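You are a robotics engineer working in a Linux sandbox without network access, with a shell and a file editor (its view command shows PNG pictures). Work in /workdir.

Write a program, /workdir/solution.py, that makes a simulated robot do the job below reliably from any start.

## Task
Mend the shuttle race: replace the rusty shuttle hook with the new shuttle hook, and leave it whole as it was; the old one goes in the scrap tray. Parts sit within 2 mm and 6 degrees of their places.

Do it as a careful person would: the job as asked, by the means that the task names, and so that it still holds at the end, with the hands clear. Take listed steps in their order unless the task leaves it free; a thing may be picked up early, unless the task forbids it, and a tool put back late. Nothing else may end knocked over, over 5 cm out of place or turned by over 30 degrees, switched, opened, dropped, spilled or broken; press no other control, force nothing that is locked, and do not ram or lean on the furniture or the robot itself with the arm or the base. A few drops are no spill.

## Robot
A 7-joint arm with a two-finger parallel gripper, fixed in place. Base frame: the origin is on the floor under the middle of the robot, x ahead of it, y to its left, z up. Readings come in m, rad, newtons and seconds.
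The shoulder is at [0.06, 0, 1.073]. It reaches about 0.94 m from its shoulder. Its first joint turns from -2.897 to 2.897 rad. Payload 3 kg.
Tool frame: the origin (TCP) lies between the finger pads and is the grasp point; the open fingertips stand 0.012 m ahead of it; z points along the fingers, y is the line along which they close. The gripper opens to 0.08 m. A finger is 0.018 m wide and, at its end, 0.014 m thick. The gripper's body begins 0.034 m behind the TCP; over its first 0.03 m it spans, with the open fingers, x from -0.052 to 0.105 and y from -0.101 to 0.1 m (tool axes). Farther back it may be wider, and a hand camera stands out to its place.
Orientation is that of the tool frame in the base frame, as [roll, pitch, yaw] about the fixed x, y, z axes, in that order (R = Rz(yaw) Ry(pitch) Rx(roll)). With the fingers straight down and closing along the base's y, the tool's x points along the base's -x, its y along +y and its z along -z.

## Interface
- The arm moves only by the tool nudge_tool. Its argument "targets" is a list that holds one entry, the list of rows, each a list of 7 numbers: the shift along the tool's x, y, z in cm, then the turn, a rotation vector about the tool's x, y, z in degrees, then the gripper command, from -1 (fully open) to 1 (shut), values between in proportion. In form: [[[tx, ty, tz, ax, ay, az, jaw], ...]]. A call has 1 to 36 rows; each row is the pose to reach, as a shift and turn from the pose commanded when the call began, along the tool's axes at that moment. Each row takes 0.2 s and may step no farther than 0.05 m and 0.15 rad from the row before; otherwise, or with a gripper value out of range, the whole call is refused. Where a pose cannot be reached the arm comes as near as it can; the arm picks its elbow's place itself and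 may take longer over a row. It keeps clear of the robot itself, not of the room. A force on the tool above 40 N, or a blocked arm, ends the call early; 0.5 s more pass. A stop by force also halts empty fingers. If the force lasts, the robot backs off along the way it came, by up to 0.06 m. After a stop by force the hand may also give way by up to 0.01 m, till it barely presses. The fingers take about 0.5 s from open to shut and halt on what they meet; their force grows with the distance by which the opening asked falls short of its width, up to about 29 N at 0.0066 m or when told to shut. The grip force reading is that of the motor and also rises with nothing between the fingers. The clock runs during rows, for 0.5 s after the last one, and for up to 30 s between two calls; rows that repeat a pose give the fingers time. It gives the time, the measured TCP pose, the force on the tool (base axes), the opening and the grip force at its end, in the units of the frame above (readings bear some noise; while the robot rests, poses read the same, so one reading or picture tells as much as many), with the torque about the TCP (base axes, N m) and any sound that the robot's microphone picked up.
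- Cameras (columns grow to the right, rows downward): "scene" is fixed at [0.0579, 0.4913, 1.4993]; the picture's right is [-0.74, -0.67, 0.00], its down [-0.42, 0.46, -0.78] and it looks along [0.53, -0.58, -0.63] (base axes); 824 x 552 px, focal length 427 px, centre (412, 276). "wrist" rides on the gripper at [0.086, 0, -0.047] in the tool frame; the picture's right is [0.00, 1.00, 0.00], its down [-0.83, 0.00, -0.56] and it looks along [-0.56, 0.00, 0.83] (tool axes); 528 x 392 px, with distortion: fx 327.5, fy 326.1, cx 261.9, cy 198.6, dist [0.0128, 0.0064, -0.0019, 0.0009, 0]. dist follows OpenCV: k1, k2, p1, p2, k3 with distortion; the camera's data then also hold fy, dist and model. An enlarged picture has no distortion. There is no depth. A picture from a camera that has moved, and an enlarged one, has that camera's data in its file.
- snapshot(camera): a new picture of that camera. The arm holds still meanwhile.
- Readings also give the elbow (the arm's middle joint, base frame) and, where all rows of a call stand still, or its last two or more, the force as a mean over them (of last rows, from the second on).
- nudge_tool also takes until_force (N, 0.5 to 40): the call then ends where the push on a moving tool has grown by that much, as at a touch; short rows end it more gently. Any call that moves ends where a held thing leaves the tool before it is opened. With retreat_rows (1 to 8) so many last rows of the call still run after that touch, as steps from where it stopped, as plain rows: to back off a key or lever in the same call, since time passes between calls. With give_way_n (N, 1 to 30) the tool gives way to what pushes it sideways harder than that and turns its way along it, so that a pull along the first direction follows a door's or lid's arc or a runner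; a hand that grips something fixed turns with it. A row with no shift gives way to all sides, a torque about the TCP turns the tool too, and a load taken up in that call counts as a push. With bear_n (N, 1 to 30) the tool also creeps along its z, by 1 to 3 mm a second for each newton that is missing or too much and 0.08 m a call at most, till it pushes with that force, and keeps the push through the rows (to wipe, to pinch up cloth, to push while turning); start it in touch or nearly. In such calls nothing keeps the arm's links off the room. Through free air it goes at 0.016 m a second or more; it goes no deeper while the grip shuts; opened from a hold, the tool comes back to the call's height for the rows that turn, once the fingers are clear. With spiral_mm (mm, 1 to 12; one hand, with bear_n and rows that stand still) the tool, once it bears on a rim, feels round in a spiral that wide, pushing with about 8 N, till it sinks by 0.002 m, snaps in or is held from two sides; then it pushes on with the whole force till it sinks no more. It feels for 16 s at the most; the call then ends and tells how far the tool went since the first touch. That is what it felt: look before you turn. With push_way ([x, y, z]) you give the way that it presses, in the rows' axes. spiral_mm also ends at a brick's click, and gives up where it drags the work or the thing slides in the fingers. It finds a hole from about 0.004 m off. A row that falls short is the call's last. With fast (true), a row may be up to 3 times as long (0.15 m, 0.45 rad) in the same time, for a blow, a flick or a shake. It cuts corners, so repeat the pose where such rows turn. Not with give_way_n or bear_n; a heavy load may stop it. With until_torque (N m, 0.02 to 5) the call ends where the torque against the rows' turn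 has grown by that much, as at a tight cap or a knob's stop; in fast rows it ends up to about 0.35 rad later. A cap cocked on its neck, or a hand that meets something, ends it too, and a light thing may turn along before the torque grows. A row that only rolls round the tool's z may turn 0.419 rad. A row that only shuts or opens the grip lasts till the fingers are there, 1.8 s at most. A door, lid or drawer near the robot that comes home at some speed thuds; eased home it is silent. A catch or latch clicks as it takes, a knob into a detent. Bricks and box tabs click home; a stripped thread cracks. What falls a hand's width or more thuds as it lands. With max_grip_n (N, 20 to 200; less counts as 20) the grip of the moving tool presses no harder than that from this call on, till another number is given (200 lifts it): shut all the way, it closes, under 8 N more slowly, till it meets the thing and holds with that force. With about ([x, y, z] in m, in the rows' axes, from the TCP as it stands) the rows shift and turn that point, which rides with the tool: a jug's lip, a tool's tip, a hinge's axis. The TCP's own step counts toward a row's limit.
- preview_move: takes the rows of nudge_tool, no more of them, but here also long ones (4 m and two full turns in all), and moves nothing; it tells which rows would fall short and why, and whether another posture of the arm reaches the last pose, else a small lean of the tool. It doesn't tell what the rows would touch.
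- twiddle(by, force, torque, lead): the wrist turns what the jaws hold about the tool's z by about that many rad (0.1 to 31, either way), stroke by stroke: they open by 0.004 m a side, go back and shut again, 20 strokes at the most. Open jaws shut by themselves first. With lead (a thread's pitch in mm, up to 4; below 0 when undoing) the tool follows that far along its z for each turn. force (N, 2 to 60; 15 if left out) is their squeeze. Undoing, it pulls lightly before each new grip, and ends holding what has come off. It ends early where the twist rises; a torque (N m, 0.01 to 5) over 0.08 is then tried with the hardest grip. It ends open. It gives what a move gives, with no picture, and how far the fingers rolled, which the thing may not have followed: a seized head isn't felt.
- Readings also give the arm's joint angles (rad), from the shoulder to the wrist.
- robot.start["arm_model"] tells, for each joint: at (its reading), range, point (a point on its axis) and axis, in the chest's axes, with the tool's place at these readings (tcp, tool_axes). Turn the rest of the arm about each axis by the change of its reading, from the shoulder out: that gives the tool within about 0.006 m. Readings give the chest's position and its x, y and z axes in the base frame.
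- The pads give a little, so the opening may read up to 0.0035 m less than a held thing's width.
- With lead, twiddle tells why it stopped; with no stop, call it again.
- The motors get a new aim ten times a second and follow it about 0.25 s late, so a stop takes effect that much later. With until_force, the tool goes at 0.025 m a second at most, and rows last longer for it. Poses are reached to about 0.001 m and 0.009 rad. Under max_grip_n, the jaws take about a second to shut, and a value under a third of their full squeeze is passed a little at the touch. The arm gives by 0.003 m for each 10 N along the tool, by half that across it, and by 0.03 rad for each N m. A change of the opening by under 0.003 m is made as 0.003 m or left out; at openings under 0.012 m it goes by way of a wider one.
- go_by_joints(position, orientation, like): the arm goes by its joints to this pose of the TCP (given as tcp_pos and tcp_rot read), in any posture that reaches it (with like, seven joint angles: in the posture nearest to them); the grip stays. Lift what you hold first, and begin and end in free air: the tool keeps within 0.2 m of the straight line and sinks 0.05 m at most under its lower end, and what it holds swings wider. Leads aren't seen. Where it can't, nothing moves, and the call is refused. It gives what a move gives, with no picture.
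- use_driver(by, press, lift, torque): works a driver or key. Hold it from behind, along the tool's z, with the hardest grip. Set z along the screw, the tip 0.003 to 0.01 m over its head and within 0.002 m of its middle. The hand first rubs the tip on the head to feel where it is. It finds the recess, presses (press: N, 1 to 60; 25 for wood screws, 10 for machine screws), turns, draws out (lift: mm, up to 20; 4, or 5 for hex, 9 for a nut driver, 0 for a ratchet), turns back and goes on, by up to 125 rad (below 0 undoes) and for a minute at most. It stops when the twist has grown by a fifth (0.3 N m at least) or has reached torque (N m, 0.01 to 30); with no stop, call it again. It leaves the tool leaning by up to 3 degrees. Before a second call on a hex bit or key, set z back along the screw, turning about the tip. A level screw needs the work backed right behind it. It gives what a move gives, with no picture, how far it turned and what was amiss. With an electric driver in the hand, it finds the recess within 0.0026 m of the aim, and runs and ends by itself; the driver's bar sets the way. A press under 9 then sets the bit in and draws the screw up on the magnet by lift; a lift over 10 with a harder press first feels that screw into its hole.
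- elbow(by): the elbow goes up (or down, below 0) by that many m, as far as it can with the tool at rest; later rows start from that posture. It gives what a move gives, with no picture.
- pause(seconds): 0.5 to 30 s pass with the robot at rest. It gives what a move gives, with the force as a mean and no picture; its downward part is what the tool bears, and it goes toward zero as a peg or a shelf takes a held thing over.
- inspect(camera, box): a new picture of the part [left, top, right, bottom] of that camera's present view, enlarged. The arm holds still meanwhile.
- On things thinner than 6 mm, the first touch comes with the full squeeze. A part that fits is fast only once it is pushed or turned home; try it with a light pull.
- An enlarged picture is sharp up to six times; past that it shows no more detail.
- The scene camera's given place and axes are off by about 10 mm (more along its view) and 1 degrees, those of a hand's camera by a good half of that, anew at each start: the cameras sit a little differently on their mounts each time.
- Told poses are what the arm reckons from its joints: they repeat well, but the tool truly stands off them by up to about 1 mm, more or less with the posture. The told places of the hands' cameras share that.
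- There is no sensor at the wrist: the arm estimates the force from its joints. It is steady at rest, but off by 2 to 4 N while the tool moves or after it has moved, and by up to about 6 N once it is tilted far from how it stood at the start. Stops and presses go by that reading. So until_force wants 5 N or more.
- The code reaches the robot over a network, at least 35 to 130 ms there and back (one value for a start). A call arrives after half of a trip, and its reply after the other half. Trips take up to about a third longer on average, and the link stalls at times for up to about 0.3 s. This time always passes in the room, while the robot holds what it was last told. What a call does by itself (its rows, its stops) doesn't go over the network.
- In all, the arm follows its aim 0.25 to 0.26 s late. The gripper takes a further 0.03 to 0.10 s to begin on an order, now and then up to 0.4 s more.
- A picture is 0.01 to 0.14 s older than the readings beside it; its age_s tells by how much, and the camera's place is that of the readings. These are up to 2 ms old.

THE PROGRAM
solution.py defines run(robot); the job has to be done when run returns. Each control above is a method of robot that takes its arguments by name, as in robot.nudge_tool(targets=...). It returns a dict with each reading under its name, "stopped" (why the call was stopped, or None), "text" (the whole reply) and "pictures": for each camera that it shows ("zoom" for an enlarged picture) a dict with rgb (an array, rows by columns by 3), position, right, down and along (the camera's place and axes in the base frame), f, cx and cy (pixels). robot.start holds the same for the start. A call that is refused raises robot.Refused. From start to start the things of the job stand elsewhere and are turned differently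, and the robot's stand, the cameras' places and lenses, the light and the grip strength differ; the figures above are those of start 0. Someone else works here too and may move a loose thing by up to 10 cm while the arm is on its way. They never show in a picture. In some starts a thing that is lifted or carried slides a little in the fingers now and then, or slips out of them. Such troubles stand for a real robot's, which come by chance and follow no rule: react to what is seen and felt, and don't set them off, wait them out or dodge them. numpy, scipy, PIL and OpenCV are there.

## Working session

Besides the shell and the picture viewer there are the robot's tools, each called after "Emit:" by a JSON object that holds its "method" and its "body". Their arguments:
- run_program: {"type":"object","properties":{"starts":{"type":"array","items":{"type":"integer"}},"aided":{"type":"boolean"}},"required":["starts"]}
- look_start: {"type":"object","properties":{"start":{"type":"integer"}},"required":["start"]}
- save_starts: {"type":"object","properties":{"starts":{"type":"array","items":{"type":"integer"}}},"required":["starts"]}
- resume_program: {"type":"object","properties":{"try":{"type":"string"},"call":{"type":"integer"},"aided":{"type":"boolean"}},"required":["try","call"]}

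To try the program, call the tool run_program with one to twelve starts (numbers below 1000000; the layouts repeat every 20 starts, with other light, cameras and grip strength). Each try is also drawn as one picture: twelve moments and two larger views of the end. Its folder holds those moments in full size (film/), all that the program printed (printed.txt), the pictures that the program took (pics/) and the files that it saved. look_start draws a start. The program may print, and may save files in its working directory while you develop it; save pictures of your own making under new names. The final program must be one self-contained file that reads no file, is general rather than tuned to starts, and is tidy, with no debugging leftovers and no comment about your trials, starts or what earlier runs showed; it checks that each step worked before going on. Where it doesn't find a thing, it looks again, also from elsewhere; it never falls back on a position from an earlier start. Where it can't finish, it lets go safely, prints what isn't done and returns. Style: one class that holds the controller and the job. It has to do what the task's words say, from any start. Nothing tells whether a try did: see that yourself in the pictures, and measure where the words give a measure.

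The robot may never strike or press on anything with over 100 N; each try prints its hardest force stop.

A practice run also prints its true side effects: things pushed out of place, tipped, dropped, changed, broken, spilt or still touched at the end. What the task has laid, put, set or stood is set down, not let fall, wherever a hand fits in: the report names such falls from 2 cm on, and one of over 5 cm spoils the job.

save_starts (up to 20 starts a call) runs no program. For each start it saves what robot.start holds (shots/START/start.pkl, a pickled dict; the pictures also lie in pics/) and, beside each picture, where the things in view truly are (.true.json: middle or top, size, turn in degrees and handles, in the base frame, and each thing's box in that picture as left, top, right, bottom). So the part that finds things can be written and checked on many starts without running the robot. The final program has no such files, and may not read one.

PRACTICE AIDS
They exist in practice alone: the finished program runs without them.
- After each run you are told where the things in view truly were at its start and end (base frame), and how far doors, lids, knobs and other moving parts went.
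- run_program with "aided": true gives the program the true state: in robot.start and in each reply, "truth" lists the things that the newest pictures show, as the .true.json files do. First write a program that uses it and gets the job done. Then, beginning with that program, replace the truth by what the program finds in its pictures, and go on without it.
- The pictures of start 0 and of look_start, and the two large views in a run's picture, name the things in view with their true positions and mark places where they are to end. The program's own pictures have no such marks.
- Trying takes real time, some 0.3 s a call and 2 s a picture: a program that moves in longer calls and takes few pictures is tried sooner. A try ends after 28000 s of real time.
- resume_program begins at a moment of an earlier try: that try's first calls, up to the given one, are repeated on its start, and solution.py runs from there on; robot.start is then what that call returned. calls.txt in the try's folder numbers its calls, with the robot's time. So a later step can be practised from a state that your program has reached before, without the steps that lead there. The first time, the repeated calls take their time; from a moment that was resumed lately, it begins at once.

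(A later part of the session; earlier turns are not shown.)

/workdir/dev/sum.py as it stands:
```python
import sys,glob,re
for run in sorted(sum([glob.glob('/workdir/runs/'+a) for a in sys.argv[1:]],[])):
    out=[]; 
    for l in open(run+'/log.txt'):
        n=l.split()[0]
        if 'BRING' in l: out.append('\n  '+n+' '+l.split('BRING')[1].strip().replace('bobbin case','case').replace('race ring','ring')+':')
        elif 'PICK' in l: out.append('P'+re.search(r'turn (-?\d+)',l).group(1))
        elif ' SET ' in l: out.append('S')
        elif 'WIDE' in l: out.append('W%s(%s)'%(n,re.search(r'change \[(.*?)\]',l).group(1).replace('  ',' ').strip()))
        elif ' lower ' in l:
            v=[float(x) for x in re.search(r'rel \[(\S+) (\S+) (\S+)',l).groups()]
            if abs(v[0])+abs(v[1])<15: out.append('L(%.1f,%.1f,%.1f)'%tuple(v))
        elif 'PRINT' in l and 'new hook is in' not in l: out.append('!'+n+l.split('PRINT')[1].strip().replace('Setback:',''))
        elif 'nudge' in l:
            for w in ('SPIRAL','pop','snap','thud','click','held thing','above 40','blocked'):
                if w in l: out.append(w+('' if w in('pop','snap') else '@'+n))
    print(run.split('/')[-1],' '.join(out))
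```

Emit:
{"method": "run_program", "body": {"starts": [5036,5037,5038,5039,5040,5041,5042,5043,5044,5045,5046,5047], "aided": false}}

```text
start 5036: the program ran to its end; ended at 245 s after 190 calls; force stops 0; side effects: none; picture: runs/085_start5036/film.png
truly, at the start (base frame, m): race block middle [0.165, 0.777, 0.804], turned 83.0 degrees; new shuttle hook middle [0.07, 0.716, 0.784], turned 24.0 degrees; race ring middle [0.165, 0.777, 0.816], turned 83.0 degrees; bobbin case middle [0.153, 0.778, 0.823], turned 83.0 degrees; rusty shuttle hook middle [0.161, 0.777, 0.82], turned 83.0 degrees; race scrap top [0.115, 0.612, 0.781], turned -166.0 degrees; lid middle [-0.17, 0.615, 0.844], turned -90.0 degrees; small jar middle [-0.17, 0.615, 0.811], turned -90.0 degrees; thread spool middle [-0.054, 0.618, 0.809], turned -9.0 degrees; thread spool middle [-0.054, 0.666, 0.809], turned -171.0 degrees; button middle [-0.18, 0.688, 0.777], turned -40.0 degrees; thread spool middle [-0.006, 0.666, 0.809], turned -88.0 degrees; button middle [-0.144, 0.687, 0.777], turned -87.0 degrees
truly, at the end (base frame, m): race block middle [0.165, 0.777, 0.804], turned 83.0 degrees; new shuttle hook middle [0.16, 0.777, 0.82], turned 84.0 degrees; race ring middle [0.165, 0.777, 0.816], turned 83.0 degrees; bobbin case middle [0.153, 0.778, 0.823], turned 84.0 degrees; rusty shuttle hook middle [0.109, 0.613, 0.788], turned 84.0 degrees; race scrap top [0.115, 0.612, 0.781], turned -166.0 degrees; scrap tray middle [0.115, 0.612, 0.787], turned -166.0 degrees; thread spool middle [-0.006, 0.666, 0.809], turned -88.0 degrees; thread spool middle [-0.006, 0.714, 0.809], turned -136.0 degrees; thread spool middle [-0.006, 0.762, 0.809],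 turned 18.0 degrees; thread spool middle [-0.054, 0.618, 0.809], turned -9.0 degrees; thread spool middle [-0.054, 0.666, 0.809], turned -171.0 degrees; thread spool middle [-0.054, 0.714, 0.809], turned -127.0 degrees; spool rack middle [-0.03, 0.69, 0.798], turned -90.0 degrees; thread spool middle [-0.054, 0.762, 0.809], turned 135.0 degrees; tailor's chalk middle [-0.019, 0.88, 0.778], turned -70.0 degrees
The new hook is in, the race is whole again and the rusty hook lies in the scrap tray.
calls 190 pics 47 robot s 245 real s 276

start 5037: the program ran to its end; ended at 238 s after 188 calls; force stops 0; side effects: none; picture: runs/085_start5037/film.png
truly, at the start (base frame, m): race block middle [0.082, 0.78, 0.804], turned 43.0 degrees; new shuttle hook middle [0.112, 0.657, 0.784], turned -113.0 degrees; race ring middle [0.082, 0.78, 0.816], turned 43.0 degrees; bobbin case middle [0.074, 0.789, 0.823], turned 43.0 degrees; rusty shuttle hook middle [0.079, 0.783, 0.82], turned 43.0 degrees; race scrap top [0.01, 0.583, 0.781], turned 90.0 degrees; scrap tray middle [0.01, 0.583, 0.787], turned 90.0 degrees; thread spool middle [-0.106, 0.616, 0.809], turned -88.0 degrees
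truly, at the end (base frame, m): race block middle [0.082, 0.78, 0.804], turned 43.0 degrees; new shuttle hook middle [0.078, 0.783, 0.82], turned 45.0 degrees; race ring middle [0.082, 0.78, 0.816], turned 43.0 degrees; bobbin case middle [0.074, 0.789, 0.823], turned 43.0 degrees; rusty shuttle hook middle [0.006, 0.588, 0.788], turned 43.0 degrees; race scrap top [0.01, 0.583, 0.781], turned 90.0 degrees; scrap tray middle [0.01, 0.583, 0.787], turned 90.0 degrees; thread spool middle [-0.106, 0.616, 0.809], turned -88.0 degrees; thread spool middle [-0.106, 0.664, 0.809], turned -136.0 degrees; thread spool middle [-0.106, 0.712, 0.809], turned 18.0 degrees; thread spool middle [-0.154, 0.568, 0.809], turned -9.0 degrees; thread spool middle [-0.154, 0.616, 0.809], turned -171.0 degrees; thread spool middle [-0.154, 0.664, 0.809], turned -127.0 degrees; spool rack middle [-0.13, 0.64, 0.798], turned -90.0 degrees; thread spool middle [-0.154, 0.712, 0.809], turned 135.0 degrees; tailor's chalk middle [-0.119, 0.83, 0.778], turned -70.0 degrees
The new hook is in, the race is whole again and the rusty hook lies in the scrap tray.
calls 188 pics 48 robot s 238 real s 279

start 5038: the program ran to its end; ended at 248 s after 213 calls; force stops 0; side effects: none; picture: runs/085_start5038/film.png
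truly, at the start (base frame, m): race block middle [0.216, 0.69, 0.804], turned 61.0 degrees; new shuttle hook middle [0.276, 0.562, 0.784], turned 93.0 degrees; race ring middle [0.216, 0.69, 0.816], turned 61.0 degrees; bobbin case middle [0.205, 0.696, 0.823], turned 61.0 degrees; rusty shuttle hook middle [0.212, 0.692, 0.82], turned 61.0 degrees; race scrap top [0.16, 0.533, 0.781], turned 90.0 degrees; scrap tray middle [0.16, 0.533, 0.787], turned 90.0 degrees; thread spool middle [0.044, 0.566, 0.809], turned -88.0 degrees; thread spool middle [-0.004, 0.518, 0.809], turned -9.0 degrees; thread spool middle [0.044, 0.614, 0.809], turned -136.0 degrees; thread spool middle [-0.004, 0.566, 0.809], turned -171.0 degrees; spool rack middle [0.02, 0.59, 0.798], turned -90.0 degrees; thread spool middle [-0.004, 0.614, 0.809], turned -127.0 degrees; thread spool middle [0.044, 0.662, 0.809], turned 18.0 degrees; lid middle [-0.12, 0.515, 0.844], turned -90.0 degrees
truly, at the end (base frame, m): race block middle [0.216, 0.689, 0.804], turned 61.0 degrees; new shuttle hook middle [0.212, 0.691, 0.82], turned 61.0 degrees; race ring middle [0.216, 0.689, 0.816], turned 61.0 degrees; bobbin case middle [0.205, 0.695, 0.823], turned 61.0 degrees; rusty shuttle hook middle [0.154, 0.536, 0.788], turned 61.0 degrees; race scrap top [0.16, 0.533, 0.781], turned 90.0 degrees; scrap tray middle [0.16, 0.533, 0.787], turned 90.0 degrees; thread spool middle [0.044, 0.566, 0.809], turned -88.0 degrees; thread spool middle [0.044, 0.614, 0.809], turned -136.0 degrees; thread spool middle [-0.004, 0.518, 0.809], turned -9.0 degrees; thread spool middle [0.044, 0.662, 0.809], turned 18.0 degrees; thread spool middle [-0.004, 0.566, 0.809], turned -171.0 degrees; thread spool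 middle [-0.004, 0.614, 0.809], turned -127.0 degrees; spool rack middle [0.02, 0.59, 0.798], turned -90.0 degrees; thread spool middle [-0.004, 0.662, 0.809], turned 135.0 degrees; lid middle [-0.12, 0.515, 0.844], turned -90.0 degrees
The new hook is in, the race is whole again and the rusty hook lies in the scrap tray.
calls 213 pics 58 robot s 248 real s 284

start 5039: the program ran to its end; ended at 244 s after 210 calls; force stops 0; side effects: none; picture: runs/085_start5039/film.png
truly, at the start (base frame, m): race block middle [0.55, 0.579, 0.804], turned 40.0 degrees; new shuttle hook middle [0.58, 0.423, 0.784], turned 126.0 degrees; race ring middle [0.55, 0.579, 0.816], turned 40.0 degrees; bobbin case middle [0.542, 0.589, 0.823], turned 40.0 degrees; rusty shuttle hook middle [0.548, 0.583, 0.82], turned 40.0 degrees; race scrap top [0.449, 0.484, 0.781], turned 112.0 degrees; scrap tray middle [0.449, 0.484, 0.787], turned 112.0 degrees; thread spool middle [0.361, 0.581, 0.809], turned -133.0 degrees; thread spool middle [0.293, 0.581, 0.809], turned -54.0 degrees; thread spool middle [0.394, 0.615, 0.809], turned 179.0 degrees; thread spool middle [0.327, 0.615, 0.809], turned 144.0 degrees; spool rack middle [0.361, 0.615, 0.798], turned -135.0 degrees; thread spool middle [0.36, 0.649, 0.809], turned -172.0 degrees; thread spool middle [0.428, 0.649, 0.809], turned -27.0 degrees; lid middle [0.208, 0.661, 0.844], turned -135.0 degrees; thread spool middle [0.394, 0.683, 0.809], turned 90.0 degrees
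truly, at the end (base frame, m): race block middle [0.55, 0.579, 0.804], turned 40.0 degrees; new shuttle hook middle [0.548, 0.583, 0.82], turned 40.0 degrees; race ring middle [0.55, 0.579, 0.816], turned 38.0 degrees; bobbin case middle [0.542, 0.589, 0.823], turned 40.0 degrees; rusty shuttle hook middle [0.445, 0.489, 0.788], turned 39.0 degrees; race scrap top [0.449, 0.484, 0.781], turned 112.0 degrees; scrap tray middle [0.449, 0.484, 0.787], turned 112.0 degrees; thread spool middle [0.361, 0.581, 0.809], turned -133.0 degrees; thread spool middle [0.394, 0.615, 0.809], turned 179.0 degrees; thread spool middle [0.428, 0.649, 0.809], turned -27.0 degrees; thread spool middle [0.293, 0.581, 0.809], turned -54.0 degrees; thread spool middle [0.327, 0.615, 0.809], turned 144.0 degrees; thread spool middle [0.36, 0.649, 0.809], turned -172.0 degrees; spool rack middle [0.361, 0.615, 0.798], turned -135.0 degrees; thread spool middle [0.394, 0.683, 0.809], turned 90.0 degrees; lid middle [0.208, 0.661, 0.844], turned -135.0 degrees
The new hook is in, the race is whole again and the rusty hook lies in the scrap tray.
calls 210 pics 53 robot s 244 real s 298

start 5040: the program ran to its end; ended at 355 s after 262 calls; force stops 0; side effects: none; picture: runs/085_start5040/film.png
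truly, at the start (base frame, m): race block middle [0.713, 0.443, 0.804], turned 74.0 degrees; new shuttle hook middle [0.785, 0.524, 0.784], turned 152.0 degrees; race ring middle [0.713, 0.443, 0.816], turned 74.0 degrees; bobbin case middle [0.701, 0.446, 0.823], turned 74.0 degrees; race scrap top [0.636, 0.325, 0.781], turned -72.0 degrees
truly, at the end (base frame, m): race block middle [0.712, 0.443, 0.804], turned 73.0 degrees; new shuttle hook middle [0.708, 0.443, 0.82], turned 74.0 degrees; race ring middle [0.712, 0.443, 0.816], turned 73.0 degrees; bobbin case middle [0.701, 0.447, 0.823], turned 70.0 degrees; rusty shuttle hook middle [0.628, 0.327, 0.788], turned 72.0 degrees; race scrap top [0.636, 0.325, 0.781], turned -72.0 degrees; scrap tray middle [0.636, 0.325, 0.787], turned -72.0 degrees; thread spool middle [0.502, 0.511, 0.809], turned -133.0 degrees; thread spool middle [0.536, 0.545, 0.809], turned 179.0 degrees; thread spool middle [0.434, 0.511, 0.809], turned -54.0 degrees; thread spool middle [0.468, 0.545, 0.809], turned 144.0 degrees; thread spool middle [0.57, 0.579, 0.809], turned -27.0 degrees; thread spool middle [0.502, 0.579, 0.809], turned -172.0 degrees; spool rack middle [0.502, 0.545, 0.798], turned -135.0 degrees; thread spool middle [0.536, 0.612, 0.809], turned 90.0 degrees; lid middle [0.35, 0.591, 0.844], turned -135.0 degrees
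The new hook is in, the race is whole again and the rusty hook lies in the scrap tray.
calls 262 pics 63 robot s 355 real s 379

start 5041: the program ran to its end; ended at 236 s after 193 calls; force stops 0; side effects: none; picture: runs/085_start5041/film.png
truly, at the start (base frame, m): race block middle [0.093, 0.782, 0.804], turned 59.0 degrees; new shuttle hook middle [0.093, 0.669, 0.784], turned 36.0 degrees; race ring middle [0.093, 0.782, 0.816], turned 59.0 degrees; bobbin case middle [0.082, 0.788, 0.823], turned 59.0 degrees; rusty shuttle hook middle [0.089, 0.784, 0.82], turned 59.0 degrees; race scrap top [0.06, 0.583, 0.781], turned 90.0 degrees; scrap tray middle [0.06, 0.583, 0.787], turned 90.0 degrees; thread spool middle [-0.056, 0.616, 0.809], turned -88.0 degrees; thread spool middle [-0.104, 0.568, 0.809], turned -9.0 degrees; thread spool middle [-0.056, 0.664, 0.809], turned -136.0 degrees; spool rack middle [-0.08, 0.64, 0.798], turned -90.0 degrees; thread spool middle [-0.056, 0.712, 0.809], turned 18.0 degrees; thread spool middle [-0.104, 0.712, 0.809], turned 135.0 degrees
truly, at the end (base frame, m): race block middle [0.093, 0.782, 0.804], turned 59.0 degrees; new shuttle hook middle [0.089, 0.784, 0.82], turned 59.0 degrees; race ring middle [0.093, 0.782, 0.816], turned 59.0 degrees; bobbin case middle [0.082, 0.788, 0.823], turned 58.0 degrees; rusty shuttle hook middle [0.055, 0.586, 0.788], turned 58.0 degrees; race scrap top [0.06, 0.583, 0.781], turned 90.0 degrees; scrap tray middle [0.06, 0.583, 0.787], turned 90.0 degrees; thread spool middle [-0.056, 0.616, 0.809], turned -88.0 degrees; thread spool middle [-0.056, 0.664, 0.809], turned -136.0 degrees; thread spool middle [-0.056, 0.712, 0.809], turned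 18.0 degrees; thread spool middle [-0.104, 0.568, 0.809], turned -9.0 degrees; thread spool middle [-0.104, 0.616, 0.809], turned -171.0 degrees; thread spool middle [-0.104, 0.664, 0.809], turned -127.0 degrees; spool rack middle [-0.08, 0.64, 0.798], turned -90.0 degrees; thread spool middle [-0.104, 0.712, 0.809], turned 135.0 degrees; lid middle [-0.22, 0.565, 0.844], turned -90.0 degrees
The new hook is in, the race is whole again and the rusty hook lies in the scrap tray.
calls 193 pics 51 robot s 236 real s 265

start 5042: the program ran to its end; ended at 331 s after 251 calls; force stops 0; side effects: none; picture: runs/085_start5042/film.png
truly, at the start (base frame, m): race block middle [0.023, 0.701, 0.804], turned 99.0 degrees; new shuttle hook middle [0.018, 0.822, 0.784], turned -125.0 degrees; race ring middle [0.023, 0.701, 0.816], turned 99.0 degrees; bobbin case middle [0.011, 0.699, 0.823], turned 99.0 degrees; rusty shuttle hook middle [0.019, 0.7, 0.82], turned 99.0 degrees; race scrap top [0.069, 0.567, 0.781], turned 148.0 degrees; thread spool middle [-0.154, 0.568, 0.809], turned -9.0 degrees; thread spool middle [-0.106, 0.616, 0.809], turned -88.0 degrees; scrap tray middle [0.069, 0.567, 0.787], turned 148.0 degrees; lid middle [-0.27, 0.565, 0.844], turned -90.0 degrees; thread spool middle [-0.154, 0.616, 0.809], turned -171.0 degrees; thread spool middle [-0.106, 0.664, 0.809], turned -136.0 degrees; small jar middle [-0.27, 0.565, 0.811], turned -90.0 degrees; spool rack middle [-0.13, 0.64, 0.798], turned -90.0 degrees; thread spool middle [-0.154, 0.664, 0.809], turned -127.0 degrees; thread spool middle [-0.106, 0.712, 0.809], turned 18.0 degrees
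truly, at the end (base frame, m): race block middle [0.023, 0.701, 0.804], turned 99.0 degrees; new shuttle hook middle [0.019, 0.7, 0.82], turned 100.0 degrees; race ring middle [0.023, 0.701, 0.816], turned 99.0 degrees; bobbin case middle [0.011, 0.699, 0.823], turned 99.0 degrees; rusty shuttle hook middle [0.062, 0.565, 0.788], turned 100.0 degrees; race scrap top [0.069, 0.567, 0.781], turned 148.0 degrees; scrap tray middle [0.069, 0.567, 0.787], turned 148.0 degrees; thread spool middle [-0.106, 0.616, 0.809], turned -88.0 degrees; thread spool middle [-0.106, 0.664, 0.809], turned -136.0 degrees; thread spool middle [-0.154, 0.568, 0.809], turned -9.0 degrees; thread spool middle [-0.106, 0.712, 0.809], turned 18.0 degrees; thread spool middle [-0.154, 0.616, 0.809], turned -171.0 degrees; thread spool middle [-0.154, 0.664, 0.809], turned -127.0 degrees; spool rack middle [-0.13, 0.64, 0.798], turned -90.0 degrees; thread spool middle [-0.154, 0.712, 0.809], turned 135.0 degrees
The new hook is in, the race is whole again and the rusty hook lies in the scrap tray.
calls 251 pics 67 robot s 331 real s 353

start 5043: the program ran to its end; ended at 368 s after 260 calls; force stops 0; side effects: none; picture: runs/085_start5043/film.png
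truly, at the start (base frame, m): race block middle [0.186, 0.732, 0.804], turned 56.0 degrees; new shuttle hook middle [0.233, 0.495, 0.784], turned -91.0 degrees; race ring middle [0.186, 0.732, 0.816], turned 56.0 degrees; bobbin case middle [0.176, 0.739, 0.823], turned 56.0 degrees; rusty shuttle hook middle [0.182, 0.734, 0.82], turned 56.0 degrees; race scrap top [0.177, 0.569, 0.781], turned 0.0 degrees; scrap tray middle [0.177, 0.569, 0.787], turned 0.0 degrees; thread spool middle [-0.006, 0.566, 0.809], turned -88.0 degrees; thread spool middle [-0.054, 0.518, 0.809], turned -9.0 degrees; thread spool middle [-0.006, 0.614, 0.809], turned -136.0 degrees; thread spool middle [-0.054, 0.566, 0.809], turned -171.0 degrees; spool rack middle [-0.03, 0.59, 0.798], turned -90.0 degrees; thread spool middle [-0.054, 0.614, 0.809], turned -127.0 degrees; thread spool middle [-0.006, 0.662, 0.809], turned 18.0 degrees; lid middle [-0.17, 0.515, 0.844], turned -90.0 degrees
truly, at the end (base frame, m): race block middle [0.186, 0.732, 0.804], turned 56.0 degrees; new shuttle hook middle [0.182, 0.734, 0.82], turned 57.0 degrees; race ring middle [0.186, 0.732, 0.816], turned 65.0 degrees; bobbin case middle [0.176, 0.739, 0.823], turned 54.0 degrees; rusty shuttle hook middle [0.172, 0.572, 0.788], turned 56.0 degrees; race scrap top [0.177, 0.569, 0.781], turned 0.0 degrees; scrap tray middle [0.177, 0.569, 0.787], turned 0.0 degrees; thread spool middle [-0.006, 0.566, 0.809], turned -88.0 degrees; thread spool middle [-0.006, 0.614, 0.809], turned -136.0 degrees; thread spool middle [-0.054, 0.518, 0.809], turned -9.0 degrees; thread spool middle [-0.054, 0.566, 0.809], turned -171.0 degrees; thread spool middle [-0.006, 0.662, 0.809], turned 18.0 degrees;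 thread spool middle [-0.054, 0.614, 0.809], turned -127.0 degrees; spool rack middle [-0.03, 0.59, 0.798], turned -90.0 degrees; thread spool middle [-0.054, 0.662, 0.809], turned 135.0 degrees; lid middle [-0.17, 0.515, 0.844], turned -90.0 degrees
Setback: the race ring slipped out of the fingers.
Setback: the fingers met something over the race ring.
Setback: the fingers met something over the race ring.
The new hook is in, the race is whole again and the rusty hook lies in the scrap tray.
calls 260 pics 65 robot s 368 real s 373

start 5044: the program ran to its end; ended at 239 s after 193 calls; force stops 0; side effects: none; picture: runs/085_start5044/film.png
truly, at the start (base frame, m): race block middle [0.165, 0.789, 0.804], turned 111.0 degrees; new shuttle hook middle [0.219, 0.667, 0.784], turned -26.0 degrees; race ring middle [0.165, 0.789, 0.816], turned 111.0 degrees; bobbin case middle [0.153, 0.785, 0.823], turned 111.0 degrees; rusty shuttle hook middle [0.161, 0.787, 0.82], turned 111.0 degrees; race scrap top [0.11, 0.633, 0.781], turned 90.0 degrees; scrap tray middle [0.11, 0.633, 0.787], turned 90.0 degrees; thread spool middle [-0.054, 0.618, 0.809], turned -9.0 degrees; thread spool middle [-0.006, 0.666, 0.809], turned -88.0 degrees; thread spool middle [-0.054, 0.666, 0.809], turned -171.0 degrees; thread spool middle [-0.006, 0.714, 0.809], turned -136.0 degrees; lid middle [-0.17, 0.615, 0.844], turned -90.0 degrees; spool rack middle [-0.03, 0.69, 0.798], turned -90.0 degrees; thread spool middle [-0.054, 0.714, 0.809], turned -127.0 degrees; thread spool middle [-0.006, 0.762, 0.809], turned 18.0 degrees; small jar middle [-0.17, 0.615, 0.811], turned -90.0 degrees
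truly, at the end (base frame, m): race block middle [0.165, 0.789, 0.804], turned 111.0 degrees; new shuttle hook middle [0.16, 0.787, 0.82], turned 112.0 degrees; race ring middle [0.165, 0.789, 0.816], turned 111.0 degrees; bobbin case middle [0.153, 0.785, 0.823], turned 109.0 degrees; rusty shuttle hook middle [0.106, 0.631, 0.788], turned 111.0 degrees; race scrap top [0.11, 0.633, 0.781], turned 90.0 degrees; scrap tray middle [0.11, 0.633, 0.787], turned 90.0 degrees; thread spool middle [-0.006, 0.666, 0.809], turned -88.0 degrees; thread spool middle [-0.006, 0.714, 0.809], turned -136.0 degrees; thread spool middle [-0.054, 0.618, 0.809], turned -9.0 degrees; thread spool middle [-0.054, 0.666, 0.809], turned -171.0 degrees; thread spool middle [-0.006, 0.762, 0.809], turned 18.0 degrees; thread spool middle [-0.054, 0.714, 0.809], turned -127.0 degrees; spool rack middle [-0.03, 0.69, 0.798], turned -90.0 degrees; thread spool middle [-0.054, 0.762, 0.809], turned 135.0 degrees; button middle [-0.144, 0.687, 0.777], turned -87.0 degrees
The new hook is in, the race is whole again and the rusty hook lies in the scrap tray.
calls 193 pics 51 robot s 239 real s 281

start 5045: the program ran to its end; ended at 264 s after 209 calls; force stops 0; side effects: none; picture: runs/085_start5045/film.png
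truly, at the start (base frame, m): race block middle [0.105, 0.801, 0.804], turned 96.0 degrees; new shuttle hook middle [0.064, 0.67, 0.784], turned 61.0 degrees; race ring middle [0.105, 0.801, 0.816], turned 96.0 degrees; bobbin case middle [0.092, 0.8, 0.823], turned 96.0 degrees; rusty shuttle hook middle [0.1, 0.801, 0.82], turned 96.0 degrees; race scrap top [0.101, 0.567, 0.781], turned -170.0 degrees; lid middle [-0.22, 0.565, 0.844], turned -90.0 degrees; thread spool middle [-0.104, 0.568, 0.809], turned -9.0 degrees; small jar middle [-0.22, 0.565, 0.811], turned -90.0 degrees; thread spool middle [-0.104, 0.616, 0.809], turned -171.0 degrees; thread spool middle [-0.056, 0.616, 0.809], turned -88.0 degrees; thread spool middle [-0.104, 0.664, 0.809], turned -127.0 degrees; thread spool middle [-0.056, 0.664, 0.809], turned -136.0 degrees; button middle [-0.194, 0.637, 0.777], turned -87.0 degrees; spool rack middle [-0.08, 0.64, 0.798], turned -90.0 degrees; button middle [-0.23, 0.638, 0.777], turned -40.0 degrees
truly, at the end (base frame, m): race block middle [0.105, 0.801, 0.804], turned 96.0 degrees; new shuttle hook middle [0.1, 0.8, 0.82], turned 96.0 degrees; race ring middle [0.105, 0.801, 0.816], turned 94.0 degrees; bobbin case middle [0.092, 0.8, 0.823], turned 97.0 degrees; rusty shuttle hook middle [0.096, 0.565, 0.788], turned 97.0 degrees; race scrap top [0.101, 0.567, 0.781], turned -170.0 degrees; scrap tray middle [0.101, 0.567, 0.787], turned -170.0 degrees; thread spool middle [-0.056, 0.616, 0.809], turned -88.0 degrees; thread spool middle [-0.056, 0.664, 0.809], turned -136.0 degrees; thread spool middle [-0.104, 0.568, 0.809], turned -9.0 degrees; thread spool middle [-0.056, 0.712, 0.809], turned 18.0 degrees; thread spool middle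 [-0.104, 0.616, 0.809], turned -171.0 degrees; thread spool middle [-0.104, 0.664, 0.809], turned -127.0 degrees; spool rack middle [-0.08, 0.64, 0.798], turned -90.0 degrees; thread spool middle [-0.104, 0.712, 0.809], turned 135.0 degrees; lid middle [-0.22, 0.565, 0.844], turned -90.0 degrees
Setback: the new hook slipped out of the fingers.
The new hook is in, the race is whole again and the rusty hook lies in the scrap tray.
calls 209 pics 54 robot s 264 real s 290

start 5046: the program ran to its end; ended at 232 s after 188 calls; force stops 0; side effects: none; picture: runs/085_start5046/film.png
truly, at the start (base frame, m): race block middle [0.006, 0.767, 0.804], turned 100.0 degrees; new shuttle hook middle [0.09, 0.544, 0.784], turned 151.0 degrees; race ring middle [0.006, 0.767, 0.816], turned 100.0 degrees; bobbin case middle [-0.006, 0.765, 0.823], turned 100.0 degrees; rusty shuttle hook middle [0.002, 0.766, 0.82], turned 100.0 degrees; race scrap top [-0.006, 0.612, 0.781], turned 123.0 degrees; thread spool middle [-0.204, 0.568, 0.809], turned -9.0 degrees; thread spool middle [-0.156, 0.616, 0.809], turned -88.0 degrees; thread spool middle [-0.204, 0.616, 0.809], turned -171.0 degrees; scrap tray middle [-0.006, 0.612, 0.787], turned 123.0 degrees; lid middle [-0.32, 0.565, 0.844], turned -90.0 degrees; thread spool middle [-0.156, 0.664, 0.809], turned -136.0 degrees; spool rack middle [-0.18, 0.64, 0.798], turned -90.0 degrees; thread spool middle [-0.204, 0.664, 0.809], turned -127.0 degrees; small jar middle [-0.32, 0.565, 0.811], turned -90.0 degrees; thread spool middle [-0.156, 0.712, 0.809], turned 18.0 degrees
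truly, at the end (base frame, m): race block middle [0.006, 0.767, 0.804], turned 100.0 degrees; new shuttle hook middle [0.002, 0.767, 0.82], turned 100.0 degrees; race ring middle [0.006, 0.767, 0.816], turned 100.0 degrees; bobbin case middle [-0.006, 0.765, 0.823], turned 101.0 degrees; rusty shuttle hook middle [-0.012, 0.61, 0.788], turned 101.0 degrees; race scrap top [-0.006, 0.612, 0.781], turned 123.0 degrees; scrap tray middle [-0.006, 0.612, 0.787], turned 123.0 degrees; thread spool middle [-0.156, 0.616, 0.809], turned -88.0 degrees; thread spool middle [-0.156, 0.664, 0.809], turned -136.0 degrees; thread spool middle [-0.156, 0.712, 0.809], turned 18.0 degrees; thread spool middle [-0.204, 0.568, 0.809], turned -9.0 degrees; thread spool middle [-0.204, 0.616, 0.809], turned -171.0 degrees; thread spool middle [-0.204, 0.664, 0.809], turned -127.0 degrees; spool rack middle [-0.18, 0.64, 0.798], turned -90.0 degrees; thread spool middle [-0.204, 0.712, 0.809], turned 135.0 degrees; lid middle [-0.32, 0.565, 0.844], turned -90.0 degrees
The new hook is in, the race is whole again and the rusty hook lies in the scrap tray.
calls 188 pics 48 robot s 232 real s 264

start 5047: the program ran to its end; ended at 241 s after 192 calls; force stops 0; side effects: none; picture: runs/085_start5047/film.png
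truly, at the start (base frame, m): race block middle [0.192, 0.776, 0.804], turned 86.0 degrees; new shuttle hook middle [0.281, 0.677, 0.784], turned -54.0 degrees; race ring middle [0.192, 0.776, 0.816], turned 86.0 degrees; bobbin case middle [0.179, 0.777, 0.823], turned 86.0 degrees; rusty shuttle hook middle [0.187, 0.776, 0.82], turned 86.0 degrees; race scrap top [0.177, 0.651, 0.781], turned 158.0 degrees; lid middle [-0.12, 0.615, 0.844], turned -90.0 degrees; thread spool middle [-0.004, 0.618, 0.809], turned -9.0 degrees; small jar middle [-0.12, 0.615, 0.811], turned -90.0 degrees; thread spool middle [-0.004, 0.666, 0.809], turned -171.0 degrees; thread spool middle [0.044, 0.666, 0.809], turned -88.0 degrees; thread spool middle [-0.004, 0.714, 0.809], turned -127.0 degrees; thread spool middle [0.044, 0.714, 0.809], turned -136.0 degrees; spool rack middle [0.02, 0.69, 0.798], turned -90.0 degrees; button middle [-0.094, 0.687, 0.777], turned -87.0 degrees; button middle [-0.13, 0.688, 0.777], turned -40.0 degrees
truly, at the end (base frame, m): race block middle [0.192, 0.776, 0.804], turned 86.0 degrees; new shuttle hook middle [0.187, 0.776, 0.82], turned 86.0 degrees; race ring middle [0.192, 0.776, 0.816], turned 86.0 degrees; bobbin case middle [0.179, 0.777, 0.823], turned 85.0 degrees; rusty shuttle hook middle [0.171, 0.651, 0.788], turned 85.0 degrees; race scrap top [0.177, 0.651, 0.781], turned 158.0 degrees; scrap tray middle [0.177, 0.651, 0.787], turned 158.0 degrees; thread spool middle [0.044, 0.666, 0.809], turned -88.0 degrees; thread spool middle [0.044, 0.714, 0.809], turned -136.0 degrees; thread spool middle [-0.004, 0.618, 0.809], turned -9.0 degrees; thread spool middle [-0.004, 0.666, 0.809], turned -171.0 degrees; thread spool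 middle [0.044, 0.762, 0.809], turned 18.0 degrees; thread spool middle [-0.004, 0.714, 0.809], turned -127.0 degrees; spool rack middle [0.02, 0.69, 0.798], turned -90.0 degrees; thread spool middle [-0.004, 0.762, 0.809], turned 135.0 degrees; button middle [-0.094, 0.687, 0.777], turned -87.0 degrees
The new hook is in, the race is whole again and the rusty hook lies in the scrap tray.
calls 192 pics 51 robot s 241 real s 282
```

```bash
cd /workdir; python3 dev/sum.py '085_start5040' '085_start5042' '085_start5043' '085_start5045'; grep -n -v nudge runs/085_start5043/log.txt | sed -n '/BRING race ring race/,/BRING bobbin race/p' | cut -c1-190 | head -70
```

```text
085_start5040 
  23 case mat: P-12 pop S 
  42 bobbin mat: P-18 S 
  61 ring mat: P-30 pop S 
  81 rusty hook tray: P-0 W93(-0.1 -0.17 0.11) S 
  101 new hook race: P-44 S P10 L(0.1,-1.1,0.0) 
  187 ring race: P-30 L(0.4,-0.3,1.0) snap 
  215 bobbin race: P-18 L(0.9,-0.2,-0.1) 
  236 case race: P-12 L(0.2,0.1,2.6) SPIRAL@251 snap
085_start5042 
  23 case mat: P-12 pop S 
  41 bobbin mat: P-18 S 
  59 ring mat: P-30 pop S 
  78 rusty hook tray: P-0 S 
  98 new hook race: P-52 S P-40 L(0.6,-0.4,4.1) W136(-0.16 0.07 -0.) L(0.0,-0.5,2.8) W140(-1.44 -0.04 0.47) L(0.8,-1.2,2.0) P-90 W158(-0.12 0.08 0.11) L(-0.3,-0.9,0.1) 
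  169 ring race: P-30 L(-0.2,-0.1,0.9) snap 
  197 bobbin race: P-18 L(0.4,-0.2,0.2) 
  220 case race: P-12 L(0.9,-0.1,10.9) SPIRAL@240 snap
085_start5043 
  23 case mat: P-12 pop S 
  44 bobbin mat: P-18 S 
  65 ring mat: P-30 pop held thing@75 !75 the race ring slipped out of the fingers. P-65 S 
  107 rusty hook tray: P-0 W119(-0.32 -0.09 0.23) S 
  127 new hook race: P0 L(0.2,-0.3,0.1) 
  147 ring race: P-30 !154 the fingers met something over the race ring. P-30 !165 the fingers met something over the race ring. P-10 L(0.4,0.0,1.3) snap 
  203 bobbin race: P-18 L(0.4,0.1,0.1) 
  227 case race: P-12 L(0.0,0.7,1.5) snap
085_start5045 
  23 case mat: P-12 pop S 
  42 bobbin mat: P-18 S 
  61 ring mat: P-30 pop S 
  80 rusty hook tray: P-0 S 
  100 new hook race: P-0 held thing@108 !108 the new hook slipped out of the fingers. P-20 L(0.1,-0.4,-0.0) 
  137 ring race: P-30 L(0.4,-0.1,1.2) snap 
  161 bobbin race: P-18 L(0.1,0.6,-0.1) 
  181 case race: P-12 L(0.1,0.3,1.4) snap
268:147 205.5 BRING race ring race
272:151 211.8   look [106.6 644.9 862.6 y41.6 t0.1]
273:151 211.8  spot 151 race ring 20 [106.2 644.5 777.0 y161.7 t0.0] m 0.83  
274:151 211.8 PICK race ring [106.2 644.5 790.5 y41.7 t0.0] turn -30 room 2.4 reach 68.2
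278:154 216.0 PRINT Setback: the fingers met something over the race ring.
279:154 216.0 RECOVER race ring
283:158 224.2   look [215.5 485.9 1088.4 y-100.2 t0.4]
284:158 224.2  spot 158 block 240 [185.4 729.2 776.8 y56.2 t0.0] m 0.78 rel [-1.5 0.1 -0.7 y-0.3 t0.1] 
286:160 226.4   look [157.0 561.8 1088.5 y-99.7 t0.1]
287:160 226.4  spot 160 block 240 [185.3 729.5 776.8 y56.3 t0.0] m 0.74 rel [-1.4 0.4 -0.7 y-0.2 t0.1] 
288:160 226.4  spot 158 tray 240 [176.5 567.9 776.9 y-0.0 t0.0] m 0.92  
289:160 226.4  spot 160 tray 240 [176.6 567.5 776.9 y-0.1 t0.0] m 0.93  
290:160 226.4  spot 158 race ring 240 [104.9 642.4 776.8 y161.7 t0.0] m 0.89  
291:160 226.4  spot 158 race ring 40 [178.6 568.4 780.8 y161.7 t0.0] m 0.00  
292:160 226.4  spot 158 race ring 55 [183.2 726.7 800.8 y161.7 t0.0] m 0.00 rel [-3.3 0.5 24.0 y105.4 t0.0] 
293:160 226.4  spot 158 race ring 10 [185.4 729.8 810.8 y161.7 t0.0] m 0.00 rel [0.5 0.4 34.0 y105.4 t0.0] 
294:160 226.4  spot 158 race ring 15 [185.9 727.5 817.8 y161.7 t0.0] m 0.00 rel [-1.2 -1.3 41.0 y105.4 t0.0] 
295:160 226.4  spot 160 race ring 240 [104.8 642.5 776.8 y161.7 t0.0] m 0.88  
296:160 226.4  spot 160 race ring 40 [178.6 568.2 780.8 y161.7 t0.0] m 0.00  
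297:160 226.4  spot 160 race ring 55 [183.8 727.6 800.8 y161.7 t0.0] m 0.00 rel [-2.2 0.4 24.0 y105.4 t0.0] 
298:160 226.4  spot 160 race ring 10 [183.4 730.3 810.8 y161.7 t0.0] m 0.00 rel [-0.2 2.3 34.0 y105.4 t0.0] 
299:160 226.4  spot 160 race ring 15 [183.3 729.6 817.8 y161.7 t0.0] m 0.00 rel [-0.9 2.0 41.0 y105.4 t0.0] 
301:162 233.6   look [105.0 641.6 862.0 y41.8 t0.4]
302:162 233.6  spot 162 race ring 20 [106.1 644.2 776.9 y161.7 t0.0] m 0.86  
303:162 233.6 PICK race ring [106.1 644.2 790.4 y41.7 t0.0] turn -30 room 2.4 reach 68.2
307:165 237.6 PRINT Setback: the fingers met something over the race ring.
308:165 237.6 RECOVER race ring
312:169 246.1   look [180.3 516.2 1088.5 y-100.1 t0.5]
313:169 246.1  spot 169 block 240 [185.3 729.1 776.8 y56.2 t0.0] m 0.77 rel [-0.1 0.1 0.0 y-0.0 t0.0] 
315:171 247.8   look [120.8 528.3 1088.5 y-99.9 t0.3]
316:171 247.8  spot 171 block 240 [185.1 730.2 776.8 y56.4 t0.0] m 0.75 rel [0.7 0.8 -0.0 y0.1 t0.0] 
317:171 247.8  spot 169 tray 240 [176.3 565.0 776.9 y-0.4 t0.0] m 0.72  
318:171 247.8  spot 171 tray 240 [172.5 565.8 776.8 y-0.4 t0.0] m 0.51  
319:171 247.8  spot 169 race ring 240 [104.8 642.3 776.8 y161.7 t0.0] m 0.87  
320:171 247.8  spot 169 race ring 40 [176.7 565.7 780.8 y161.7 t0.0] m 0.00  
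321:171 247.8  spot 169 race ring 55 [182.4 728.9 800.8 y161.7 t0.0] m 0.00 rel [-1.8 2.3 24.0 y105.5 t0.0] 
322:171 247.8  spot 169 race ring 10 [183.5 729.5 810.8 y161.7 t0.0] m 0.00 rel [-0.7 1.7 34.0 y105.5 t0.0] 
323:171 247.8  spot 169 race ring 15 [184.9 728.1 817.8 y161.7 t0.0] m 0.00 rel [-1.1 -0.3 41.0 y105.5 t0.0] 
324:171 247.8  spot 171 race ring 240 [104.8 643.3 776.8 y161.7 t0.0] m 0.90  
325:171 247.8  spot 171 race ring 40 [177.4 564.1 780.8 y161.7 t0.0] m 0.00  
326:171 247.8  spot 171 race ring 55 [183.5 726.8 800.8 y161.7 t0.0] m 0.00 rel [-2.9 0.2 24.0 y105.5 t0.0] 
327:171 247.8  spot 171 race ring 10 [183.8 730.5 810.8 y161.7 t0.0] m 0.00 rel [0.3 2.0 34.0 y105.5 t0.0] 
328:171 247.8  spot 171 race ring 15 [182.1 729.9 817.8 y161.7 t0.0] m 0.00 rel [-1.1 3.1 41.0 y105.5 t0.0] 
330:173 254.7   look [105.2 642.7 861.3 y22.0 t0.3]
331:173 254.7  spot 173 race ring 20 [106.4 644.1 776.7 y161.7 t0.0] m 0.87  
335:177 259.1   look [106.4 644.2 861.4 y61.3 t0.3]
336:177 259.1  spot 177 race ring 20 [106.1 644.5 777.0 y161.7 t0.0] m 0.85  
337:177 259.1 PICK race ring [106.1 644.5 790.5 y61.7 t0.0] turn -10 room 1.3 reach 48.2
342:182 266.8   look [107.0 644.5 790.9 y61.7 t0.1]
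343:182 266.8  hold 182  race ring grip [-0.53 -0.01 13.79] change [-0.16 -0.01 -0.2 ] [-0.    0.08 -0.  ] m 0.78 [106.7 644.0 777.2 y161.7 t0.1] 
348:187 276.2   look [185.8 728.2 852.6 y-43.4 t0.4]
349:187 276.2  hold 187  race ring grip [-0.5   0.   13.78] change [ 0.02  0.01 -0.01] [-0.    0.07  0.  ] m 0.77 [185.4 728.6 838.9 y56.6 t0.2] 
350:187 276.2  spot 187 block 20 [186.4 730.3 777.0 y56.5 t0.0] m 0.78 rel [1.6 -0.2 0.3 y0.3 t0.0] 
352:189 278.0   look [185.8 730.2 835.3 y-43.9 t0.3]
353:189 278.0  hold 189  race ring grip [-0.51  0.02 13.78] change [-0.01  0.02  0.01] [-0. -0.  0.] m 0.78 [185.5 730.5 821.5 y56.1 t0.4] 
355:191 278.9   look [186.9 729.8 835.3 y-43.9 t0.3]
356:191 278.9  hold 191  race ring grip [-0.47 -0.   13.77] change [ 0.03 -0.02 -0.01] [-0.    0.03  0.  ] m 0.78 [186.6 730.2 821.5 y56.2 t0.4] 
358:192 281.5  lower race ring False rel [0.4 0.0 1.3 y-0.3 t0.5]
364:198 288.8   look [186.7 730.2 869.2 y-3.5 t0.1]
365:198 288.8  spot 198 block 20 [186.8 730.4 776.8 y56.5 t0.0] m 0.74 rel [0.3 -0.3 -0.3 y-0.0 t0.0] 
366:198 288.8  spot 198 race ring 20 [186.8 730.7 811.7 y56.5 t0.0] m 0.84 rel [0.2 0.1 35.0 y-0.0 t0.0] 
372:203 297.4 BRING bobbin race
```

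View /workdir/runs/085_start5043/film.png

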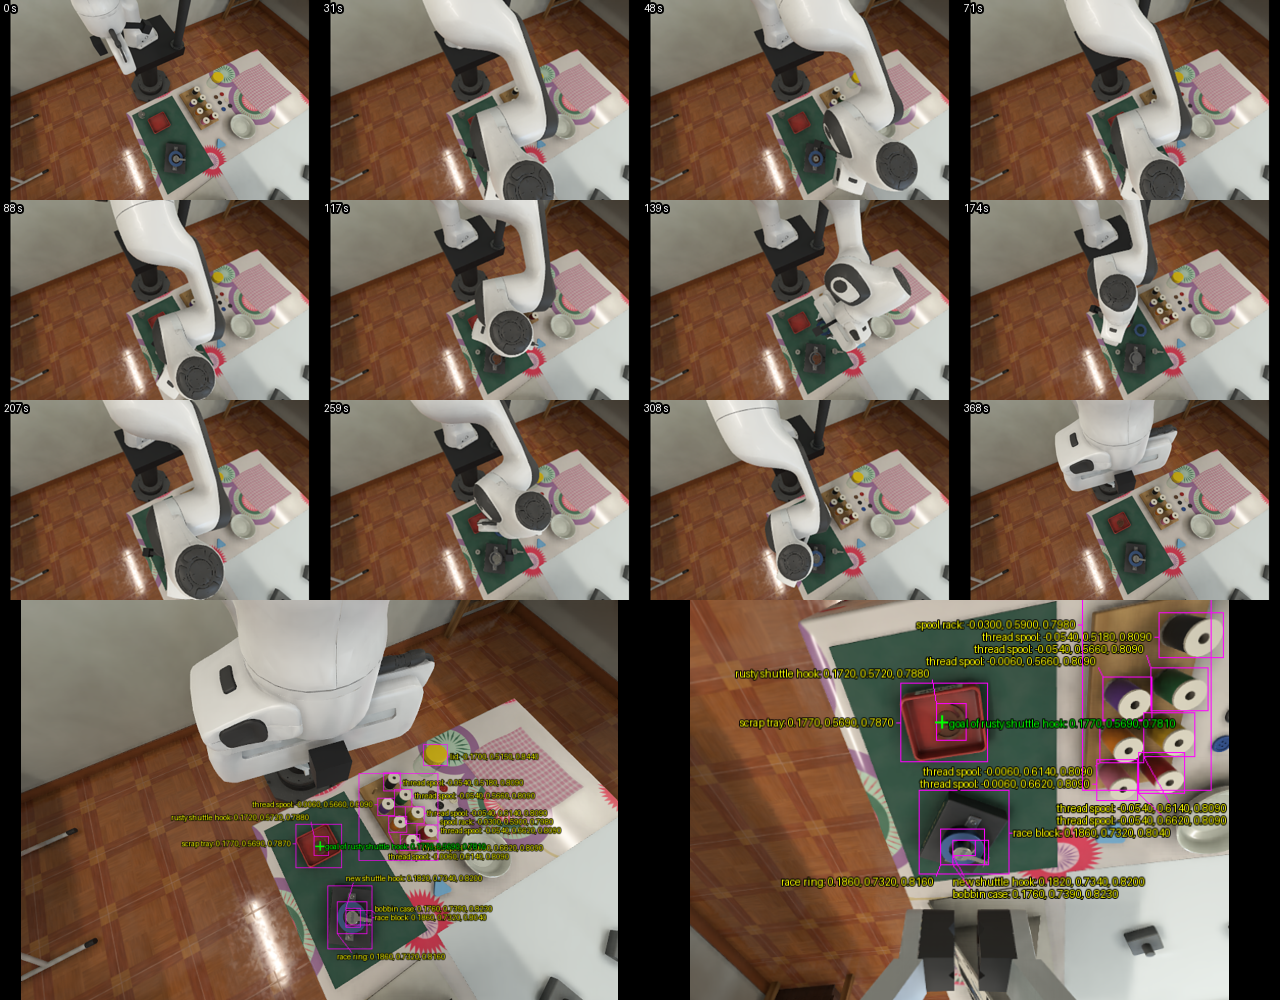

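```bash
cd /workdir; awk '($1>=100 && $1<=107) || ($1>=151 && $1<=155) || ($1>=162 && $1<=166) || ($1>=177 && $1<=184)' runs/085_start5043/log.txt | cut -c1-220; grep -n 'SET race ring\|PICK race ring' runs/085_start5043/log.txt; ls runs/085_start5043/pics | sed -n 1,200p | tr '\n' ' ' | cut -c1-1500
```

```text
100 140.2   look [106.2 644.4 854.1 y1.2 t29.5]
100 140.2  hold 100  race ring grip [-8.68  0.03 16.59] change [-0.77  0.04  2.62] [ 0.    0.85 -0.  ] m 0.79 [106.8 644.4 835.4 y161.3 t0.8] 
100 140.2 SET race ring [106.0 644.0 776.8 y161.3 t0.0] room 12.0 reach 88.8
101 141.4    nudge 2 [-12.12   0.45  20.18   0.29  -0.73   0.17   1.  ]  -> [105.2 645.  830.9] F [-2.4, -1.3, -0.8] w 56.1  
102 143.4    nudge 7 [-14.73   0.51  27.58  -0.15  -0.04  -0.34   1.  ] feel -> [105.6 644.8 799.8] F [-0.9, -1.7, 0.1] w 56.1  
103 144.8    nudge 4 [-2.25  0.05  4.09  0.    0.    0.    1.  ] feel -> [105.6 645.  796.3] F [-1.0, 0.0, 2.5] w 56.1  
103 144.8  lower race ring True rel [-115.0 18.9 -33.4 y105.4 t0.3]
104 146.0    nudge 2 [ 0.    0.    0.    0.    0.    0.   -0.85]  -> [105.4 644.8 795. ] F [-1.0, -0.3, 0.5] w 74.1  
105 148.0    nudge 7 [ 33.45  -0.64 -60.65  -0.    -0.     0.    -0.85]  -> [106.4 644.8 864.2] F [-2.3, -0.6, 0.2] w 74.1  
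106 149.8    nudge 5 [ -1.44  -0.34   1.82  -0.47 -28.82  -0.32  -0.85]  -> [105.2 645.1 862.7] F [-0.8, 0.8, -1.4] w 74.1  
107 149.8   look [105.7 644.2 862.6 y1.8 t0.1]
107 149.8  spot 107 race ring 20 [106.5 643.9 776.9 y161.7 t0.0] m 0.88  
107 149.8 BRING rusty hook tray
151 211.8   look [106.6 644.9 862.6 y41.6 t0.1]
151 211.8  spot 151 race ring 20 [106.2 644.5 777.0 y161.7 t0.0] m 0.83  
151 211.8 PICK race ring [106.2 644.5 790.5 y41.7 t0.0] turn -30 room 2.4 reach 68.2
152 213.5    nudge 2 [ 0.    0.    0.    0.    0.    0.   -0.85]  -> [106.4 645.6 862.2] F [-0.6, -2.5, 0.4] w 74.1  
153 214.9    nudge 4 [-0.36  0.29 55.74 -0.31  0.11 -0.14 -0.85]  -> [105.9 645.6 808.7] F [-0.9, -1.2, 3.8] w 74.3  
154 216.0    nudge 5 [-0.09  0.19 18.25  0.39 -0.01 -0.26 -0.85] feel -> [105.8 646.  808.5] F [-2.1, -0.5, 1.3] w 74.1 stopped in row 3: the force on the tool changed by as much as was aske 
154 216.0 PRINT Setback: the fingers met something over the race ring.
154 216.0 RECOVER race ring
155 217.8    nudge 6 [  0.05   0.62 -53.82   0.    -0.     0.    -0.85]  -> [106.5 645.  861.9] F [-0.7, -0.3, -0.5] w 74.1  
162 233.6   look [105.0 641.6 862.0 y41.8 t0.4]
162 233.6  spot 162 race ring 20 [106.1 644.2 776.9 y161.7 t0.0] m 0.86  
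162 233.6 PICK race ring [106.1 644.2 790.4 y41.7 t0.0] turn -30 room 2.4 reach 68.2
163 235.1    nudge 2 [ 0.    0.    0.    0.    0.    0.   -0.85]  -> [105.  642.3 861.9] F [0.0, -2.9, -1.0] w 74.1  
164 236.5    nudge 4 [ 2.86 -1.5  55.58  0.1   0.29  0.03 -0.85]  -> [106.5 645.3 808.3] F [1.8, -2.6, 6.9] w 74.3  
165 237.6    nudge 5 [-0.54 -0.29 17.99  0.38  0.    0.03 -0.85] feel -> [106.4 645.9 808.7] F [-0.7, -4.0, 3.4] w 74.1 stopped in row 3: the force on the tool changed by as much as was aske 
165 237.6 PRINT Setback: the fingers met something over the race ring.
165 237.6 RECOVER race ring
166 239.4    nudge 6 [  0.     0.3  -53.33   0.    -0.     0.    -0.85]  -> [106.9 644.9 861.4] F [-0.8, -0.1, -2.2] w 74.1  
177 259.1   look [106.4 644.2 861.4 y61.3 t0.3]
177 259.1  spot 177 race ring 20 [106.1 644.5 777.0 y161.7 t0.0] m 0.85  
177 259.1 PICK race ring [106.1 644.5 790.5 y61.7 t0.0] turn -10 room 1.3 reach 48.2
178 260.6    nudge 2 [ 0.    0.    0.    0.    0.    0.   -0.85]  -> [106.3 644.8 861.3] F [0.1, 0.5, -0.3] w 74.1  
179 263.4    nudge 4 [ 0.42 -0.72 54.95  0.21  0.17 -0.38 -0.85] feel -> [105.4 645.6 806.8] F [-2.7, 0.4, -0.5] w 74.1  
180 265.0    nudge 5 [-0.01  0.68 16.45 -0.09 -0.   -0.09 -0.85] feel -> [106.3 645.1 790.6] F [-1.3, 0.4, 0.4] w 74.1  
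181 266.8    nudge 2 [0. 0. 0. 0. 0. 0. 1.]  -> [106.5 645.1 790.6] F [-1.7, 0.9, 0.3] w 57.3  
182 266.8   look [107.0 644.5 790.9 y61.7 t0.1]
182 266.8  hold 182  race ring grip [-0.53 -0.01 13.79] change [-0.16 -0.01 -0.2 ] [-0.    0.08 -0.  ] m 0.78 [106.7 644.0 777.2 y161.7 t0.1] 
183 268.8    nudge 6 [-0.   -0.01 -8.5   0.    0.    0.    1.  ]  -> [106.1 645.4 799.4] F [0.4, -0.7, -1.0] w 56.8  
184 271.2    nudge 9 [ -0.    -0.08 -52.88   0.     0.     0.     1.  ]  -> [106.5 645.3 851.5] F [-0.8, -1.0, -2.0] w 56.8  
129: 67  82.2 PICK race ring [185.7 730.0 824.6 y-63.5 t0.0] turn -30 room 10.1 reach 65.5
182: 87 116.8 PICK race ring [135.3 665.4 804.3 y-132.8 t5.4] turn -65 room 11.2 reach 77.5
198:100 140.2 SET race ring [106.0 644.0 776.8 y161.3 t0.0] room 12.0 reach 88.8
274:151 211.8 PICK race ring [106.2 644.5 790.5 y41.7 t0.0] turn -30 room 2.4 reach 68.2
303:162 233.6 PICK race ring [106.1 644.2 790.4 y41.7 t0.0] turn -30 room 2.4 reach 68.2
337:177 259.1 PICK race ring [106.1 644.5 790.5 y61.7 t0.0] turn -10 room 1.3 reach 48.2
000_scene.json 000_scene.png 000_wrist.json 000_wrist.png 005_zoom.json 005_zoom.png 008_zoom.json 008_zoom.png 010_zoom.json 010_zoom.png 012_zoom.json 012_zoom.png 015_zoom.json 015_zoom.png 017_zoom.json 017_zoom.png 020_zoom.json 020_zoom.png 022_zoom.json 022_zoom.png 024_zoom.json 024_zoom.png 026_zoom.json 026_zoom.png 029_zoom.json 029_zoom.png 035_zoom.json 035_zoom.png 044_zoom.json 044_zoom.png 052_zoom.json 052_zoom.png 057_zoom.json 057_zoom.png 063_zoom.json 063_zoom.png 069_zoom.json 069_zoom.png 077_zoom.json 077_zoom.png 080_zoom.json 080_zoom.png 086_zoom.json 086_zoom.png 095_zoom.json 095_zoom.png 097_zoom.json 097_zoom.png 100_zoom.json 100_zoom.png 102_zoom.json 102_zoom.png 105_zoom.json 105_zoom.png 111_zoom.json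 111_zoom.png 121_zoom.json 121_zoom.png 129_zoom.json 129_zoom.png 131_zoom.json 131_zoom.png 137_zoom.json 137_zoom.png 143_zoom.json 143_zoom.png 144_zoom.json 144_zoom.png 152_zoom.json 152_zoom.png 154_zoom.json 154_zoom.png 159_zoom.json 159_zoom.png 167_zoom.json 167_zoom.png 169_zoom.json 169_zoom.png 174_zoom.json 174_zoom.png 179_zoom.json 179_zoom.png 187_zoom.json 187_zoom.png 189_zoom.json 189_zoom.png 192_zoom.json 192_zoom.png 200_zoom.json 200_zoom.png 202_zoom.json 202_zoom.png 204_zoom.json 204_zoom.png 209_zoom.json 209_zoom.png 214_zoom.json 214_zoom.png 220_zoom.json 220_zoom.png 222_zoom.json 222_zoom.png 224_zoom.json 224_zoom.png 231_zoom.json 231_zoom.png 242_zoom.json 242_zoom.png 247_zoom.json 247_zoom.png 251_zoom.js
```

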